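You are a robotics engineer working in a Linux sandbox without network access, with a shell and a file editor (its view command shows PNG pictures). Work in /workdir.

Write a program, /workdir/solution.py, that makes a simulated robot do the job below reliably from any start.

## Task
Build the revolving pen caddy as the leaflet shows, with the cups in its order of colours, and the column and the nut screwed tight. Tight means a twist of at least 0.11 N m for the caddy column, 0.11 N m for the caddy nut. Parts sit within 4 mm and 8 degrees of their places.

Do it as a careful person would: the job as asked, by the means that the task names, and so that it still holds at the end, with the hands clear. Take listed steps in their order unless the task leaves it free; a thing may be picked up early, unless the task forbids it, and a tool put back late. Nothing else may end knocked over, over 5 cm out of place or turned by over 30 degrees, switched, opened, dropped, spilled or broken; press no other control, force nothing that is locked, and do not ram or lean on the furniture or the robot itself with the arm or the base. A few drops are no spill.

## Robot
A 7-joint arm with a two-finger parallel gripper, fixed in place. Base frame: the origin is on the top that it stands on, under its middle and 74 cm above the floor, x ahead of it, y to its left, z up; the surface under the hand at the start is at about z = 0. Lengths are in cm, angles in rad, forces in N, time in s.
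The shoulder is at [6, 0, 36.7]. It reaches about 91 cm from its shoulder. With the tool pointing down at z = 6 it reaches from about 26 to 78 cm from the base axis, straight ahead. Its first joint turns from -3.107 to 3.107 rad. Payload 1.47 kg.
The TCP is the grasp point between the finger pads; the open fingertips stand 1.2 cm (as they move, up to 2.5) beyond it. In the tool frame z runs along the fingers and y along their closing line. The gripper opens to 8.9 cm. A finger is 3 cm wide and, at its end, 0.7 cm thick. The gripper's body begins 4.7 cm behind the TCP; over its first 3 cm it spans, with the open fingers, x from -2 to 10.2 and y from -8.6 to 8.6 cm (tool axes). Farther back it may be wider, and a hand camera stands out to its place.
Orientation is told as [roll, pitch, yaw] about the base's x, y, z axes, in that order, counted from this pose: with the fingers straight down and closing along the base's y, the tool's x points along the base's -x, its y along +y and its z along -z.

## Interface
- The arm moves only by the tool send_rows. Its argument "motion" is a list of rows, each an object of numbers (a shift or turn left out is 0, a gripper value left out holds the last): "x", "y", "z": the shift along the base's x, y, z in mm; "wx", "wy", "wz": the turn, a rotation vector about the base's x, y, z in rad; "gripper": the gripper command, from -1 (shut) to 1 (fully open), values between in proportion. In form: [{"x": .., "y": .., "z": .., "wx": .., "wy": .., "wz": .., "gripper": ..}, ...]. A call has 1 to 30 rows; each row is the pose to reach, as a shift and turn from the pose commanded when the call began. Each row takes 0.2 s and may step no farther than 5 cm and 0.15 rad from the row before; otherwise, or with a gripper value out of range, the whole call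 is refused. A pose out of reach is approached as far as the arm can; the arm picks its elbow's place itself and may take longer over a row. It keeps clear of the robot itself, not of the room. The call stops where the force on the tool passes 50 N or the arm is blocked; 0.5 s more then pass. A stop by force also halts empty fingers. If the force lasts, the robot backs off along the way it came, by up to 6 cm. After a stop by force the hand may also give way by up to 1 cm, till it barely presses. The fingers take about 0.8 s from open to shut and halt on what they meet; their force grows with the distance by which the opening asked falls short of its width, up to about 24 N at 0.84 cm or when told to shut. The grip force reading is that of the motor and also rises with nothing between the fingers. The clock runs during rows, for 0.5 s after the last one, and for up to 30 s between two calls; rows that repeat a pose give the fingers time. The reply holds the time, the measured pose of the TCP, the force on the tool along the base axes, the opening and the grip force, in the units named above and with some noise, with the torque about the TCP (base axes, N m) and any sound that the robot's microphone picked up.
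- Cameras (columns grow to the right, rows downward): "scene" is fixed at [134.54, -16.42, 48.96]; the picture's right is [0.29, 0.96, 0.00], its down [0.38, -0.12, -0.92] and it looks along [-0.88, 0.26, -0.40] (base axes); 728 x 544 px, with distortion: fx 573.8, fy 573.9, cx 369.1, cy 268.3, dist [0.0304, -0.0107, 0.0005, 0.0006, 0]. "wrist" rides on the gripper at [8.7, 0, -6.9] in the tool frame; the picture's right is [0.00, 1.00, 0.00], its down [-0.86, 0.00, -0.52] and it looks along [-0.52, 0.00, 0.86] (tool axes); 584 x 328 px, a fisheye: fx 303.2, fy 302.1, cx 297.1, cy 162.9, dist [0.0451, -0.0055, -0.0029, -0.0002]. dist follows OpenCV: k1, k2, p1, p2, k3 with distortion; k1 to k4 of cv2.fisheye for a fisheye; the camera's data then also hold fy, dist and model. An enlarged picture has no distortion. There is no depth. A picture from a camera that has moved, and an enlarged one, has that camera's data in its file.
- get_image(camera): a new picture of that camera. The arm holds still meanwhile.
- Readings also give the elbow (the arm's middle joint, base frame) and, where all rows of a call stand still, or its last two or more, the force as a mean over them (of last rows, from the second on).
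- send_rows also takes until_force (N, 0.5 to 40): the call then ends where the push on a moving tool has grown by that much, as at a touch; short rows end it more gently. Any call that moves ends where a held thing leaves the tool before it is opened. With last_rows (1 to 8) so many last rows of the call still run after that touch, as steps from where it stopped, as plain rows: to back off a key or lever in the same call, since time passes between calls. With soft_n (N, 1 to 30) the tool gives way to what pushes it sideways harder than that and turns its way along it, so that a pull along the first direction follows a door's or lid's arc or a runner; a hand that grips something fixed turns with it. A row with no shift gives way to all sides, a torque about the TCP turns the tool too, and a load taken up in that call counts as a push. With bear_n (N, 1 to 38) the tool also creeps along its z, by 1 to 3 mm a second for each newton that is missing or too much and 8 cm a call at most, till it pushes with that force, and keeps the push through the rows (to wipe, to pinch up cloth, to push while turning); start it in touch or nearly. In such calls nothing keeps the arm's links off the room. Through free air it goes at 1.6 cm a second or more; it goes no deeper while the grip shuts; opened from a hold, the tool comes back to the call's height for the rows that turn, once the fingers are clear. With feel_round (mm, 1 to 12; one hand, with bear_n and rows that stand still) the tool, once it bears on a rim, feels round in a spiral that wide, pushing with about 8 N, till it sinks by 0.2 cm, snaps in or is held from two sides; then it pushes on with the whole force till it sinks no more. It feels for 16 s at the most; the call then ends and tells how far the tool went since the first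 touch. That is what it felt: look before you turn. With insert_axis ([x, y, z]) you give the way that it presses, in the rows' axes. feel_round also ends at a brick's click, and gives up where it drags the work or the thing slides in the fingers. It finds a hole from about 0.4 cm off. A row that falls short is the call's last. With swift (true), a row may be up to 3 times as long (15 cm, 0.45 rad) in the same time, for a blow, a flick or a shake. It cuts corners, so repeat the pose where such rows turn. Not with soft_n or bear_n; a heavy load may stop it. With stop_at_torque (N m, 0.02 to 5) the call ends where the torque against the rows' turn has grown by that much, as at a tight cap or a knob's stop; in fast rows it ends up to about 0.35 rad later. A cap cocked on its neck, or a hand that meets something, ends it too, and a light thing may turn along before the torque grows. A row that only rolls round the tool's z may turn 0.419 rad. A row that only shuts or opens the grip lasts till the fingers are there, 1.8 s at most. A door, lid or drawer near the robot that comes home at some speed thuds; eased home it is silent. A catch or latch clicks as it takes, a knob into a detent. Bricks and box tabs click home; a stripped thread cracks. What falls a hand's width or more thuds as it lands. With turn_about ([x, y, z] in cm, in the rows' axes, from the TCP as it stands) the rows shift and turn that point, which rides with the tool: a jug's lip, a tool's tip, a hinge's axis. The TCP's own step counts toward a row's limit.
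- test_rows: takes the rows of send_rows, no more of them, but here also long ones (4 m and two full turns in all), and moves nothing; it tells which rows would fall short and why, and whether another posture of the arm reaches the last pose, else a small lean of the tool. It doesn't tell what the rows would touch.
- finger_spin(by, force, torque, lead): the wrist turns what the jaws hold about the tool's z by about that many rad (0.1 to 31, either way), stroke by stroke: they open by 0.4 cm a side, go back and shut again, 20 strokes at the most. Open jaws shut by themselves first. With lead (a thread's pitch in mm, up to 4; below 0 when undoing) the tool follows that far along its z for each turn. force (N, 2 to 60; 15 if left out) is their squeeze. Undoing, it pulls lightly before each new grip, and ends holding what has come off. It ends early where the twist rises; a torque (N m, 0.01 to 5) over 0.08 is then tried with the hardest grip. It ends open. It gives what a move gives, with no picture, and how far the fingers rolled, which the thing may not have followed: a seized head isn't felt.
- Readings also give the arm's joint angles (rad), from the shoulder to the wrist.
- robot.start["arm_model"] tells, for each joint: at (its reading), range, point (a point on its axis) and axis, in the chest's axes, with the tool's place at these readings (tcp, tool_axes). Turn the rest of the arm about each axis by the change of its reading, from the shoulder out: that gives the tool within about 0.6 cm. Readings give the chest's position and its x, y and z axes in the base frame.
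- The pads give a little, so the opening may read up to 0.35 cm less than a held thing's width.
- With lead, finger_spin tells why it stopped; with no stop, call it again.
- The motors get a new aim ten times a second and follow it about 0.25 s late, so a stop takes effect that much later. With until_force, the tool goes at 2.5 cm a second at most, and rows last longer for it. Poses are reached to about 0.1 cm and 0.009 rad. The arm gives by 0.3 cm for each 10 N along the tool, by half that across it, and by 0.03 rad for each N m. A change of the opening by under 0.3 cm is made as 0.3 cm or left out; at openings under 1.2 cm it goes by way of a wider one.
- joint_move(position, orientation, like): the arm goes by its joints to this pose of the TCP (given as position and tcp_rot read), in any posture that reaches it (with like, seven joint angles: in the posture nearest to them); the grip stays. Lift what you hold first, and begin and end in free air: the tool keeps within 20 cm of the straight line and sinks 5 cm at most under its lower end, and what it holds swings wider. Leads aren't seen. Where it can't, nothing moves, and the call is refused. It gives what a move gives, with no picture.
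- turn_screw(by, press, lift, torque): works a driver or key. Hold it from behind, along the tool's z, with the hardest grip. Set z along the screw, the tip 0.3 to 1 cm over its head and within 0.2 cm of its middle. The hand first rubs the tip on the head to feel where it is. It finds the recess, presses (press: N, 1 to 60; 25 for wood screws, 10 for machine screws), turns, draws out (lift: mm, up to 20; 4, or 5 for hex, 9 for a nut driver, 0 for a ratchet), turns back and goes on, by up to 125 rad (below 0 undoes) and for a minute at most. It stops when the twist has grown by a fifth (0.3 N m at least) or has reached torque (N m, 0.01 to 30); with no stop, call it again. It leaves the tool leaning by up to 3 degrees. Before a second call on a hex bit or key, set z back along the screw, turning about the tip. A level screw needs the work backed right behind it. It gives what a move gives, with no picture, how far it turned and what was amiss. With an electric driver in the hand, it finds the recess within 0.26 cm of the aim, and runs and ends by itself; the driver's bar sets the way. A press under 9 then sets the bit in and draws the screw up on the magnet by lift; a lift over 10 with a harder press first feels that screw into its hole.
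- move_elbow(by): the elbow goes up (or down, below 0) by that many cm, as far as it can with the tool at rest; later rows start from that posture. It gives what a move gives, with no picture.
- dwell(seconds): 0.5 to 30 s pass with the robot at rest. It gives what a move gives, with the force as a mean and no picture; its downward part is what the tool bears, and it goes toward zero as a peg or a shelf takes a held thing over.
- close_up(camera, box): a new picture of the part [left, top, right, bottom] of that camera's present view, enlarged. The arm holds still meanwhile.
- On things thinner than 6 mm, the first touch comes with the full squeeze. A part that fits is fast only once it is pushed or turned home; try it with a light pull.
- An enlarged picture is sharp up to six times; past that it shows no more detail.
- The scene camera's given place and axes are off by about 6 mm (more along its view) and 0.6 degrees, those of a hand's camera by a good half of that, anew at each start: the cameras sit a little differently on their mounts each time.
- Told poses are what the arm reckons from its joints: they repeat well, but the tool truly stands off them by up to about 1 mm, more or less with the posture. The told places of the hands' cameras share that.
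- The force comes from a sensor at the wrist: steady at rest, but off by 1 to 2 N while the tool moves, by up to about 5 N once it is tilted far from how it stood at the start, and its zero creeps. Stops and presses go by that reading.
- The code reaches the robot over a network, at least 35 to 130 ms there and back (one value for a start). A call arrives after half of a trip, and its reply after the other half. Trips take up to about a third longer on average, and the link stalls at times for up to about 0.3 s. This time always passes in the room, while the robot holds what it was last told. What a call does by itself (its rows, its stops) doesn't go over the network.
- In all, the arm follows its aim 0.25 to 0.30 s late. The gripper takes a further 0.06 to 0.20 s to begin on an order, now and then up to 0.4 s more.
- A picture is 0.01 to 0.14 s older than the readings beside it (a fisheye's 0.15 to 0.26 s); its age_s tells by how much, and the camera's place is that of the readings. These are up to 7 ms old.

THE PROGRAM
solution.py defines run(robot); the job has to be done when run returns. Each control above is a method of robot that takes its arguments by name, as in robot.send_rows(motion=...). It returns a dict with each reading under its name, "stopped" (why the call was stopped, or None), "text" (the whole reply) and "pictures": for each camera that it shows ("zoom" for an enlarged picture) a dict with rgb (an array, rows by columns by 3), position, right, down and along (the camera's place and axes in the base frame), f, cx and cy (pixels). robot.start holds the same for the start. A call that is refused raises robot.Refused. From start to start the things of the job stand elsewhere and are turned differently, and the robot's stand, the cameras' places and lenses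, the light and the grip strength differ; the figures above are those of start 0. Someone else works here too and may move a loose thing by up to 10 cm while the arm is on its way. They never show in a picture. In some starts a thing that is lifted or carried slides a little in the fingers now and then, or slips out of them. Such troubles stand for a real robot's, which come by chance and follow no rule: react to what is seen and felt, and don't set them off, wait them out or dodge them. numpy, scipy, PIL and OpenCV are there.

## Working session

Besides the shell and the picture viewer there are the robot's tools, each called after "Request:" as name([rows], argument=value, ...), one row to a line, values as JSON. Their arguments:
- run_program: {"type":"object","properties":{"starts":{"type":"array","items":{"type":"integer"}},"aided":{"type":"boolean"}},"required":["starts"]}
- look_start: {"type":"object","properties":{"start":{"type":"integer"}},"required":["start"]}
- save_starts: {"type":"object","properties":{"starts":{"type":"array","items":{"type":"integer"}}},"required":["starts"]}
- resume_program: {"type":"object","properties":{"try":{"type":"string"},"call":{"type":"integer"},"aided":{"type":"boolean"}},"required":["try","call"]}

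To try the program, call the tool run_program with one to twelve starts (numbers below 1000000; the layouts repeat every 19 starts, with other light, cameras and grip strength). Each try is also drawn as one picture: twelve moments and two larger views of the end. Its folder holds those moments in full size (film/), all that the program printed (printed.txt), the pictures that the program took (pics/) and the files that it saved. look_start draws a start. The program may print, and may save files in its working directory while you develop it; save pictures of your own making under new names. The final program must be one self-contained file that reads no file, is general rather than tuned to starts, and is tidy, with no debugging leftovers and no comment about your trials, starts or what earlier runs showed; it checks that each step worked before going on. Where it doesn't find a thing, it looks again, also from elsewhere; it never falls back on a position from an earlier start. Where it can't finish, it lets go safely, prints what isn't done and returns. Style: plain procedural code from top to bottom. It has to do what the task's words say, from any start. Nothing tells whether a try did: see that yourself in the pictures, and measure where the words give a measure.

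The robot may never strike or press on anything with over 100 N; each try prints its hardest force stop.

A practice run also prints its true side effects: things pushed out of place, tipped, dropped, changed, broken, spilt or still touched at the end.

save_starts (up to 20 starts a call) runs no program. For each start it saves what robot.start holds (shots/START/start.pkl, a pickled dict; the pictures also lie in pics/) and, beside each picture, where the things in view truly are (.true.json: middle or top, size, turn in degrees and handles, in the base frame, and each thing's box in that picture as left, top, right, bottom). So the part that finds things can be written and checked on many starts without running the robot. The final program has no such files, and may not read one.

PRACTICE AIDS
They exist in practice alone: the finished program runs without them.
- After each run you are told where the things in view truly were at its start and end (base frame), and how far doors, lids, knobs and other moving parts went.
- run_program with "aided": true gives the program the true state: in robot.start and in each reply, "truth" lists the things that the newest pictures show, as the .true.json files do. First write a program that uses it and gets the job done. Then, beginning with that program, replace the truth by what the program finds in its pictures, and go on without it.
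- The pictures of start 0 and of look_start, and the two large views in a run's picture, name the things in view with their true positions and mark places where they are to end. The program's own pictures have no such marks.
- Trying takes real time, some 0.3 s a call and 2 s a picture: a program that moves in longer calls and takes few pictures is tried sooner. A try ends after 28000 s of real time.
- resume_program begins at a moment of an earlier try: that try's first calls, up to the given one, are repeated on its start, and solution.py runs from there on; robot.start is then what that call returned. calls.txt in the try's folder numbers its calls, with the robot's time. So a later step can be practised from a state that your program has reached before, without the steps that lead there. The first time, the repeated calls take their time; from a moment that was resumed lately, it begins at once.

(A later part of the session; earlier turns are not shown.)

View /workdir/dev/a.png

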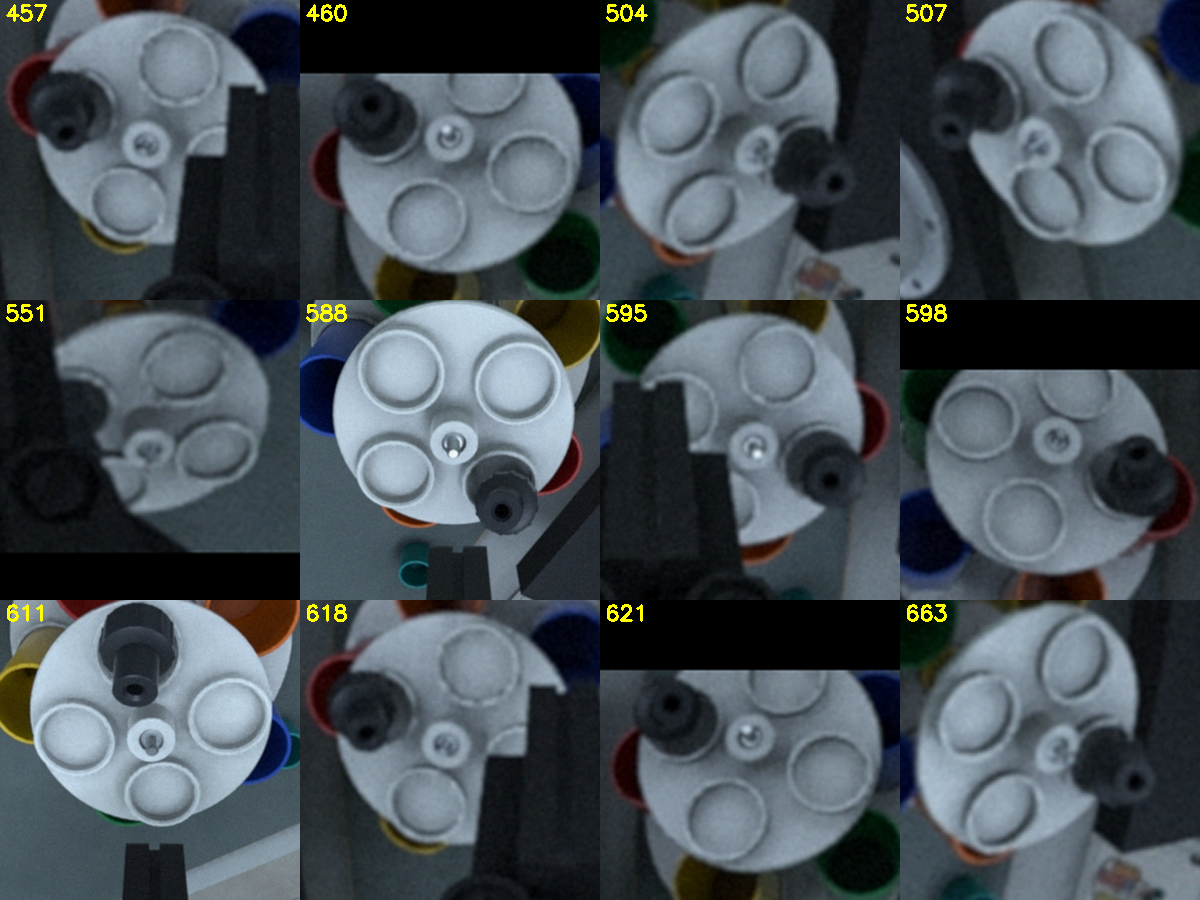

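```bash
cd /workdir; ls; wc -l solution.py src/*.py; cmp solution.py dev/solution_025.py && echo same
```

```text
__pycache__
build.sh
dev
maps
pics
runs
shots
solution.py
src
start0
  1938 solution.py
   104 src/a_head.py
   378 src/b_arm.py
   457 src/c_eye.py
   263 src/d_look.py
   736 src/e_job.py
  3876 total
same
```

```bash
cd /workdir; cat src/a_head.py src/b_arm.py
```

```text
"""Builds the revolving pen caddy.

The hand camera maps the kit.  Each part is then measured, gripped, measured again in the
fingers, lowered into its place under a force guard and checked in a last picture.  A part that
lies on its side, or stands where the large deck has to go, is first stood up on a free spot.
Lengths are in cm.  A part's pose is the middle "p" of its underside and its axis "a".
"""
import contextlib
import functools
import heapq
import itertools

import cv2
import numpy as np
from scipy.ndimage import distance_transform_edt
from scipy.spatial.transform import Rotation

UP = np.array([0.0, 0.0, 1.0])
TOOL_DOWN = np.diag([-1.0, 1.0, -1.0])
CAMERA_AT = np.array([8.7, 0.0, -6.9])
CAMERA_AXES = np.array([[0.0, 1.0, 0.0], [-0.8556, 0.0, -0.5176], [-0.5176, 0.0, 0.8556]])
CUBE = np.array(list(itertools.product((-1.0, 1.0), repeat=3)))
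FULL_OPENING = 8.9
BOARD_HALF = np.array([33.8, 16.3])
BOARD_TOP = 0.9
BLOCK_HALF = np.array([2.65, 2.65, 3.0])
BLOCK_FLOOR = 1.3
MAP_CORNER = np.array([-70.0, -100.0, 0.0])
MAP_CELLS = np.array([180, 200, 45])

# How far the hand lifts a part and pushes one clear, how high a screwed part stands as its thread takes, and its twist.
RISE = 8.5
PUSH = 5.0
THREAD = 0.92
TWIST = 0.16

# How far a fit may shift a part along three axes and turn it about them.
FREE = (3.0, 3.0, 3.0, 0.5, 0.5, 0.5)
RESTING = (3.0, 3.0, 0.06, 0.025, 0.025, 0.5)
STANDING = (3.0, 3.0, 0.02, 0.002, 0.002, 0.5)
TURNING = (0.5, 0.5, 0.04, 0.002, 0.002, 0.1)


def seats(count, spread, outer, inner, floor, top, bevel):
    """The cylinders that make a deck's ring of rimmed seats."""
    return [(spread * np.cos(angle), spread * np.sin(angle), *rest)
            for angle in np.arange(count) * 2 * np.pi / count
            for rest in ((outer, floor, top, 0, 0), (-inner, floor, top, 0, bevel))]


# For each deck: its seats' count and distance from the axis, and their rims' radii, floor, top and bevel.
SEATS = {"large deck": (5, 6.62, 2.74, 2.51, 0.46, 1.24, 0.22), "small deck": (4, 3.71, 1.94, 1.72, 0.46, 1.25, 0.22)}

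# Each shape is a list of cylinders: x, y, radius (below 0 for a hole), low and high end, and the ends' bevels.
SHAPES = {
    "board": [(0, 0, 0, 0, BOARD_TOP, 0, 0)],
    "foot": [(0, 0, 6.2, 0, 1.2, 0, 0), (0, 0, 0.7, 0.9, 7.15, 0, 0.12), (0, 0, 0.29, 7.0, 8.23, 0, 0.09)],
    "ring": [(0, 0, 2.1, 0, 1.18, 0, 0), (0, 0, -0.75, 0, 1.18, 0.14, 0.14)],
    "large deck": [(0, 0, 9.52, 0, 0.46, 0, 0), (0, 0, 1.6, 0.46, 3.17, 0, 0), (0, 0, -0.73, 0, 3.17, 0, 0)]
    + seats(*SEATS["large deck"]),
    "collar": [(0, 0, 1.39, 0, 0.98, 0, 0), (0, 0, -0.74, 0, 0.98, 0.12, 0.12)],
    "column": [(0, 0, 1.1, 0, 7.53, 0, 0), (0, 0, 0.5, 7.53, 9.9, 0, 0.1), (0, 0, 0.3, 9.9, 11.0, 0, 0.11)],
    "cup": [(0, 0, 2.4, 0, 7.99, 0.17, 0), (0, 0, -2.17, 0.4, 7.99, 0, 0)],
    "small deck": [(0, 0, 5.81, 0, 0.46, 0, 0), (0, 0, 1.09, 0.46, 2.39, 0, 0), (0, 0, -0.54, 0, 2.39, 0, 0)]
    + seats(*SEATS["small deck"]),
    "nut": [(0, 0, 0.89, 0, 1.81, 0, 0), (0, 0, 1.52, 1.81, 3.7, 0.2, 0.3)],
    "pot": [(0, 0, 1.6, 0, 2.98, 0.19, 0), (0, 0, -1.37, 0.38, 2.98, 0, 0)],
}

# Seen from above, each shape fills a disc of the first radius and fits into one of the second.  Plainest first.
SPOT_SIZES = {"foot": (5.5, 6.5), "block": (2, 3.5), "cup": (2, 5.5), "ring": (2, 2.5), "pot": (1.5, 2.5),
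              "large deck": (8.5, 10), "small deck": (5, 6), "collar": (1.5, 2), "nut": (1, 2.5), "column": (3.5, 6),
              "shoulder": (1, 2)}

# Hue in degrees, its tolerance and the saturation at which a colour begins, against the board's colour.
COLOURS = {"red": (1, 12, 0.45), "orange": (26, 13, 0.5), "yellow": (49, 11, 0.5), "brass": (45, 12, 0.25),
           "wood": (30, 14, 0.15), "green": (142, 24, 0.18), "teal": (181, 17, 0.18), "blue": (225, 26, 0.2)}

# Where the pads may squeeze each shape: the radius there, and the lowest and highest level.
GRIP_ZONES = {"ring": (2.1, 0, 1.18), "large deck": (1.58, 1.3, 3.16), "collar": (1.39, 0, 0.98),
              "column": (1.1, 3.0, 7.5), "cup": (2.4, 0.3, 8.0), "small deck": (1.09, 1.3, 2.38),
              "nut": (1.52, 2.0, 3.4), "pot": (1.6, 0.2, 2.98)}

# The leaflet's steps: shape, colour, level in the caddy, how deep it goes over or into what takes it, and its seat.
CUP_ORDER = ("blue", "green", "yellow", "red", "orange")
STEPS = [("foot", "dark", 0.0, 0.0, None), ("ring", "blue", 1.6, 6.63, None), ("large deck", "white", 2.8, 5.43, None),
         ("collar", "brass", 6.0, 2.23, None), ("column", "steel", 7.1, 1.13, None),
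         *[("cup", colour, 3.38, 0.66, seat) for seat, colour in enumerate(CUP_ORDER)],
         ("small deck", "white", 14.62, 3.5, None), ("nut", "dark", 17.0, 1.1, None),
         *[("pot", "teal", 15.18, 0.7, seat) for seat in range(4)]]
DECK_OF = {"cup": "large deck", "pot": "small deck"}
SCREWED = ("column", "nut")

# What is known at the moment: the robot, its last readings and the map of the table.
S = {}


class Trouble(Exception):
    """A step did not work."""


class NoGrip(Trouble):
    """A part can't be gripped where it is now."""


# ---------------------------------------------------------------- geometry

def unit(v):
    return v / np.maximum(np.linalg.norm(v, axis=-1, keepdims=True), 1e-9)


def turn(axis, angle):
    """Rotation matrices about one axis, one for each angle."""
    k = np.array([[0, -axis[2], axis[1]], [axis[2], 0, -axis[0]], [-axis[1], axis[0], 0]])
    angle = np.asarray(angle, float)[..., None, None]
    return np.eye(3) + np.sin(angle) * k + (1 - np.cos(angle)) * (k @ k)


def angle_between(a, b):
    return np.degrees(np.arccos(np.clip(np.sum(unit(a) * unit(b), -1), -1, 1)))


def swing(start, end):
    """The smallest rotation that takes one direction to another."""
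    axis = np.cross(start, end)
    if np.linalg.norm(axis) < 1e-6:
        return np.eye(3) if start @ end > 0 else TOOL_DOWN
    return turn(unit(axis), np.radians(angle_between(start, end)))


def frame(axis):
    return swing(UP, axis)


def turn_between(R, other):
    return np.degrees(Rotation.from_matrix(other @ R.T).magnitude())


def circle(count):
    angle = np.arange(count) * 2 * np.pi / count
    return np.c_[np.cos(angle), np.sin(angle), np.zeros(count)]


def axes_of(part):
    return frame(part["a"]) @ turn(UP, part.get("spin", 0.0))


def posed(part, p, axes):
    level = frame(axes[:, 2]).T @ axes[:, 0]
    return dict(part, p=p, a=axes[:, 2], spin=np.arctan2(level[1], level[0]))


def height_of(part):
    return max(cylinder[4] for cylinder in SHAPES[part["shape"]])


def radius_of(part):
    return max(cylinder[2] for cylinder in SHAPES[part["shape"]])


def middle_of(part):
    return part["p"] + part["a"] * height_of(part) / 2


def moved(part, shift, spin):
    """The part shifted, and turned about its middle."""
    axes = Rotation.from_rotvec(spin).as_matrix() @ axes_of(part)
    return posed(part, middle_of(part) + shift - axes[:, 2] * height_of(part) / 2, axes)


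def flipped(part):
    return dict(part, p=2 * middle_of(part) - part["p"], a=-part["a"])


def in_room(held):
    """Where a part is, given its pose in the tool frame."""
    return posed(held, S["p"] + S["R"] @ held["p"], S["R"] @ axes_of(held))


def in_tool(part):
    return posed(part, (part["p"] - S["p"]) @ S["R"], S["R"].T @ axes_of(part))


def name_of(part):
    return (part["colour"] + " ") * (part["shape"] == "cup") + part["shape"]


# ---------------------------------------------------------------- kinematics

def load_arm(start):
    model, chest = start["arm_model"], np.array(start["chest position"])
    S["zero"], S["range"] = np.array(model["at"]), np.array(model["range"])
    S["pivots"], S["axes"] = np.array(model["point"]) + chest, unit(np.array(model["axis"]))
    S["tcp"] = np.array(model["tcp"]) + chest
    S["tool"] = Rotation.from_matrix(np.array(model["tool_axes"]).T).as_matrix()


def forward(q):
    """The tool's place and axes, and each joint's pivot and axis, for rows of joint angles."""
    q = np.atleast_2d(q)
    R, shift = np.tile(np.eye(3), (len(q), 1, 1)), np.zeros((len(q), 3))
    pivots, axes = [], []
    for i in range(7):
        pivots.append(R @ S["pivots"][i] + shift)
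        axes.append(R @ S["axes"][i])
        R = R @ turn(S["axes"][i], q[:, i] - S["zero"][i])
        shift = pivots[-1] - R @ S["pivots"][i]
    return R @ S["tcp"] + shift, R @ S["tool"], np.stack(pivots, 1), np.stack(axes, 1)


def postures(p, R, q=None):
    """Joint angles with the elbow on top for these poses, and which of them are usable."""
    p, R = np.atleast_2d(p), R.reshape(-1, 3, 3)
    if q is None:
        wrist = p - 24.7 * R[:, :, 2] - S["pivots"][0]
        q = np.tile([0.0, 0.0, 0.0, 1.9, 0.0, 1.2, 0.0], (len(p), 1))
        q[:, 0] = np.arctan2(wrist[:, 1], wrist[:, 0])
        now = forward(q)[1]
        q[:, 6] = np.arctan2(np.sum(R[:, :, 0] * now[:, :, 1], 1), np.sum(R[:, :, 0] * now[:, :, 0], 1))
    q = np.array(q)
    for _ in range(30):
        at, now, pivots, axes = forward(q)
        miss = np.c_[p - at, 25 * Rotation.from_matrix(R @ now.transpose(0, 2, 1)).as_rotvec()]
        if np.abs(miss).max() < 0.02:
            break
        Jt = np.concatenate([np.cross(axes, at[:, None] - pivots), 25 * axes], 2)
        eased = Jt * np.array([1, 1, 0.05, 1, 1, 1, 1])[:, None]
        step = (eased @ np.linalg.solve(Jt.transpose(0, 2, 1) @ eased + 2 * np.eye(6), miss[..., None]))[..., 0]
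        q += step / np.maximum(1, np.abs(step).max(1) / 0.4)[:, None]
        q[:, 3] = np.clip(q[:, 3], 0.55, 3.2)
    q[:, 6] = (q[:, 6] + np.pi) % (2 * np.pi) - np.pi
    usable = np.all((q > S["range"][:, 0] + 0.07) & (q < S["range"][:, 1] - 0.07), 1)
    usable &= (np.abs(miss).max(1) < 0.1) & (q[:, 3] > 0.68) & (np.abs(q[:, 4]) < 2.0)
    return q, usable & (np.abs(q[:, 2]) < 0.5) & (np.abs(q[:, 0]) < 2.3) & (q[:, 1] > S["lean back"])


# ---------------------------------------------------------------- room to move

def fingertip(opening):
    """How far the fingertips stand beyond the TCP."""
    return 5.5 * np.sqrt(1 - ((opening / 2 - 0.95) / 5.5) ** 2) - 3.04


@functools.lru_cache(maxsize=64)
def hand_balls(opening):
    """The hand as rows of x, y, z, radius and the gap to keep, in the tool frame."""
    half, tip = opening / 2, fingertip(opening)
    elbow = np.array([np.interp(opening, [0, 4, 8.9], v) for v in ([4.5, 6.3, 8.0], [-4.6, -5.2, -7.2])])
    side = [(x, half + 0.35, tip - z, 0.35, 0.12)
            for x in (-1.15, -0.38, 0.38, 1.15) for z in (0.35, 1.1, 1.9, 2.8, 3.65)]
    side += [(x, half + 0.95, tip - z, 0.42, 0.2) for x in (-0.4, 0.4) for z in (1.25, 2.1, 3.0, 3.9)]
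    side += [(x, half + 1.05, tip - 4.7, 0.75, 0.3) for x in (-0.8, 0.8)]
    side += [(0, half + 2.4, tip - 6.0, 1.0, 0.3), (0, *elbow, 1.0, 0.4),
             (0, (elbow[0] + 5) / 2, elbow[1] - 1, 1.0, 0.4)]
    side += [(x, y, -5.9, 1.2, 0.4) for x in (-1.1, 1.1) for y in (0.8, 2.4, 3.9)]
    side += [(x, y, -8.5, 2.0, 0.5) for x in (-0.8, 0.8) for y in (1.1, 3.2)]
    side += [(x, 2.2, -12.0, 3.0, 0.5) for x in (-0.5, 0.5)]
    side += [(-4.4, 0.7, z, 1.45, 0.4) for z in (-8.8, -10.8)] + [(0, 4.4, -16.6, 1.3, 0.5)]
    middle = [(0, 0, -16.0, 4.4, 0.6), (0, 0, -20.0, 4.6, 0.8), (0, 0, -24.5, 5.0, 0.8),
              (9.4, 0, -8.8, 2.2, 0.5), (7.0, 0, -10.3, 1.0, 0.5), (5.0, 0, -11.8, 1.0, 0.5)]
    return np.vstack([side, np.array(side) * [1, -1, 1, 1, 1], middle])


def part_balls(part):
    """Points on the outline of a part, in the form of hand_balls."""
    points = [radius * circle(int(8 + 3 * radius)) + height * UP
              for x, y, radius, low, high, _, _ in SHAPES[part["shape"]] if radius > 0 and x == y == 0
              for height in np.linspace(low, high, 2 + int((high - low) / 2.5))]
    points = part["p"] + np.vstack(points) @ frame(part["a"]).T
    return np.c_[points, np.zeros(len(points)), np.full(len(points), 0.1)]


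def cylinders_of(parts, holes=False):
    """Rows of middle, axis, radius and half length of the cylinders that these parts are made of."""
    rows = [np.zeros((0, 8))]
    for part in parts:
        x, y, radius, low, high, _, _ = np.array(SHAPES[part["shape"]]).T
        middles = part["p"] + np.c_[x, y, (low + high) / 2] @ axes_of(part).T
        rows.append(np.c_[middles, np.tile(part["a"], (len(x), 1)), radius, (high - low) / 2][(radius > 0) | holes])
    return np.vstack(rows)


def cylinder_distance(points, cylinder):
    offset = points - cylinder[:3]
    along = offset @ cylinder[3:6]
    out = np.sqrt(np.maximum(np.sum(offset * offset, -1) - along ** 2, 0)) - cylinder[6]
    along = np.abs(along) - cylinder[7]
    return np.hypot(np.maximum(out, 0), np.maximum(along, 0)) + np.minimum(np.maximum(out, along), 0)


def box_distance(points, box):
    middle, axes, half = box
    out = np.abs((points - middle) @ axes) - half
    return np.linalg.norm(np.maximum(out, 0), axis=-1) + np.minimum(out.max(-1), 0)


def map_cells(points):
    return tuple(np.moveaxis(np.clip((points - MAP_CORNER + 0.5).astype(int), 0, MAP_CELLS - 1), -1, 0))


def clutter_distance(points):
    return S["clutter"][map_cells(points)]


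def room_distance(points, cylinders, near):
    """Distance from points to the table, the boxes of the map and the cylinders; exact up to near."""
    distance = np.minimum(points[..., 2], clutter_distance(points))
    flat = points.reshape(-1, 3)
    low, high = flat.min(0), flat.max(0)
    for box in S["boxes"].values():
        if np.linalg.norm(box[0] - np.clip(box[0], low, high)) < np.linalg.norm(box[2]) + near:
            distance = np.minimum(distance, box_distance(points, box))
    for cylinder in cylinders:
        if np.linalg.norm(cylinder[:3] - np.clip(cylinder[:3], low, high)) < np.hypot(*cylinder[6:]) + near:
            distance = np.minimum(distance, cylinder_distance(points, cylinder))
    return distance


def off_board(points):
    """How far outside the board's rim these points lie; below 0 inside."""
    middle, axes, _ = S["boxes"]["board"]
    return (np.abs((points - middle) @ axes)[..., :2] - BOARD_HALF).max(-1)


def off_board_direction(place):
    return circle(24)[np.argmax(off_board(place + circle(24)))]


def hand_room(p, R, balls, cylinders):
    """The free room round each ball at each pose, beyond the gap that it has to keep."""
    points = p[:, None] + balls[:, :3] @ R.transpose(0, 2, 1)
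    return room_distance(points, np.vstack([cylinders, S["posts"]]), 9.0) - balls[:, 3] - balls[:, 4]


def funnel_room(p, R, balls):
    """How far each ball is within the space known to be free: high up, or in a funnel over the board."""
    points = p[:, None] + balls[:, :3] @ R.transpose(0, 2, 1)
    room = points[..., 2] - 29
    if "board" in S["boxes"]:
        funnel = 0.57 * points[..., 2] - 0.82 * off_board(points)
        room = np.maximum(room, np.minimum(funnel, points[..., 2] - S["unmapped"]))
    return room - balls[:, 3]


def arm_room(q, cylinders):
    """The free room round the elbow, the forearm and the wrist in each posture."""
    pivots = forward(q)[2]
    share = np.array([0.0, 0.35, 0.7, 1.0])[:, None]
    points = pivots[:, None, 3] * (1 - share) + pivots[:, None, 4] * share
    room = (room_distance(points, cylinders, 12.0) - [8.0, 7.0, 7.0, 8.0]).min(1)
    return np.minimum(room, cylinder_distance(points, S["posts"][-1]).min(1) - 5.0)


def carried_balls(opening):
    held = S["held"]
    return np.vstack([hand_balls(opening)] + ([part_balls(held)] if held else []))


# ---------------------------------------------------------------- moving

def note(reply):
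    """Keeps the readings of a reply."""
    S["p"], S["q"] = np.array(reply["position"], float), np.array(reply["joint angles"], float)
    S["R"] = Rotation.from_euler("xyz", reply["tcp_rot"]).as_matrix() @ TOOL_DOWN
    S["opening"] = reply["grip_width"]
    S["force"] = np.array(reply.get("mean force", reply["contact_force"]), float)
    return reply


def row(shift, spin=(0, 0, 0)):
    return dict(zip(("x", "y", "z", "wx", "wy", "wz"), map(float, np.r_[10 * np.array(shift), spin])))


def set_opening(opening):
    return note(S["robot"].send_rows(motion=[{"gripper": float(np.clip(2 * opening / FULL_OPENING - 1, -1, 1))}]))


def slide(p, R=None, step=3.0, **guards):
    """Moves the tool along a straight line; returns why it was stopped, or None."""
    R = S["R"] if R is None else R
    shift, spin = p - S["p"], Rotation.from_matrix(R @ S["R"].T).as_rotvec()
    count = int(np.clip(np.ceil(max(np.linalg.norm(shift) / step, np.linalg.norm(spin) / 0.12)), 1, 30))
    rows = [row(shift * i / count, spin * i / count) for i in range(1, count + 1)]
    return note(S["robot"].send_rows(motion=rows, **guards))["stopped"]


def way_is_clear(start, end, balls, cylinders, gap):
    """Whether the joints can go straight from one posture to the other."""
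    count = int(np.abs((end - start) * [3, 3, 2, 2, 1.5, 1.5, 0.6]).max() / 0.07) + 3
    share = np.linspace(0, 1, count)
    q = start + (end - start) * share[:, None]
    p, R = forward(q)[:2]
    room = np.minimum(hand_room(p, R, balls, cylinders).min(1), arm_room(q, cylinders))
    gone = np.r_[0, np.cumsum(np.linalg.norm(np.diff(p, axis=0), axis=1))]
    for free, wanted, grace in ((room, gap, 0.3), (funnel_room(p, R, balls).min(1), 0.0, 1.0)):
        near_ends = np.minimum(free[0] + 0.1 * gone, free[-1] + 0.1 * (gone[-1] - gone)) - grace
        if np.any(free < np.minimum(wanted, near_ends)):
            return False
    return True


def ladder(q):
    """Postures that lead up from this one: straight up at first, then to a high one with the tool down."""
    p, R = [v[0] for v in forward(q)[:2]]
    rises = np.array([3.0, 7.0, 12.0])[:, None] * UP
    above, usable = postures(p + rises, np.tile(R, (3, 1, 1)), np.tile(q, (3, 1)))
    rungs = [q, *above[usable & (np.abs(above - q).max(1) < 1.0) & (p[2] < 35)]]
    high = np.array([q[0], -0.2 * np.cos(q[2]), q[2], 1.75, 0.0, 1.59, q[6]])
    return rungs + [rungs[-1] + share * (high - rungs[-1]) for share in (0.25, 0.6, 1.0)]


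def shortest_way(q):
    """The postures on the shortest clear way to this one, or None."""
    balls, cylinders = carried_balls(S["opening"]), cylinders_of(S["parts"] + S["built"])
    nodes = np.array(ladder(S["q"]) + ladder(q)[::-1])
    places = forward(nodes)[0]
    ways, reached = [(0.0, [0])], set()
    while ways:
        length, way = heapq.heappop(ways)
        if way[-1] in reached or (len(way) > 1 and not way_is_clear(*nodes[way[-2:]], balls, cylinders, 2.0)):
            continue
        if way[-1] == len(nodes) - 1:
            return nodes[way]
        reached.add(way[-1])
        for k in range(way[-1] + 1, len(nodes)):
            heapq.heappush(ways, (length + 2 + np.linalg.norm(places[k] - places[way[-1]]), way + [k]))
    return None


def follow(q):
    """Leads the tool by rows along the way that it has when the joints go straight to this posture."""
    share = np.linspace(0, 1, int(np.abs(q - S["q"]) @ [2, 2, 2, 1.5, 1, 1, 1] / 0.11) + 2)[1:, None]
    poses = list(zip(*forward(S["q"] + (q - S["q"]) * share)[:2]))
    for first in range(0, len(poses), 20):
        rows = [row(p - S["p"], Rotation.from_matrix(R @ S["R"].T).as_rotvec()) for p, R in poses[first:first + 20]]
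        reply = note(S["robot"].send_rows(motion=rows))
        if reply["stopped"]:
            break
    return reply


def joint_move(q, pose=None):
    """Goes straight to a posture; tells whether the arm got there."""
    p, R = pose or [v[0] for v in forward(q)[:2]]
    angles = Rotation.from_matrix(R @ TOOL_DOWN).as_euler("xyz")
    try:
        reply = note(S["robot"].joint_move(position=p.tolist(), orientation=angles.tolist(), like=q.tolist()))
    except S["robot"].Refused:
        reply = follow(q)
    if reply["stopped"]:
        raise Trouble("the move was stopped: " + reply["stopped"])
    return np.linalg.norm(p - S["p"]) < 1.5 and turn_between(S["R"], R) < 6


def travel(p, R, q):
    """Goes to a pose in free air, keeping clear of all that is on the map; tells whether there was a way."""
    way = shortest_way(q)
    S["shunned"].append(q)
    if way is not None:
        stops = [a + (b - a) * share for a, b in zip(way, way[1:])
                 for share in np.linspace(0, 1, 2 + int(abs(b[0] - a[0]) / 1.2))[1:]]
        if all(joint_move(stop) for stop in stops[:-1]) and joint_move(q, (p, R)):
            S["shunned"].pop()
            return True
    return False


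def posture_cost(q):
    """A cost for postures near those with which something went wrong."""
    return sum(3 * np.exp(-np.sum((q - other) ** 2, 1) / 0.15) for other in S["shunned"])


def begin(robot):
    S.clear()
    S.update(robot=robot, parts=[], built=[], done=set(), held=None, spins={})
    S.update(mount=np.zeros(6), unmapped=13.0, shunned=[], tried=[])
    S["lean back"], S["clutter"] = -0.72, np.full(MAP_CELLS, 99.0)
    S["boxes"] = {"stand": (np.array([0.0, 3.5, 8.2]), np.eye(3), np.array([14.0, 17.5, 1.8]))}
    S["posts"] = np.array([[6, 0, 27, 0, 0, 1, 6.8, 17], [0, 0, 3.3, 0, 0, 1, 13, 3.3],
                           [-10, 17.5, 60, 0, 0, 1, 3.5, 50]], float)
    load_arm(robot.start)
    note(robot.start)
```

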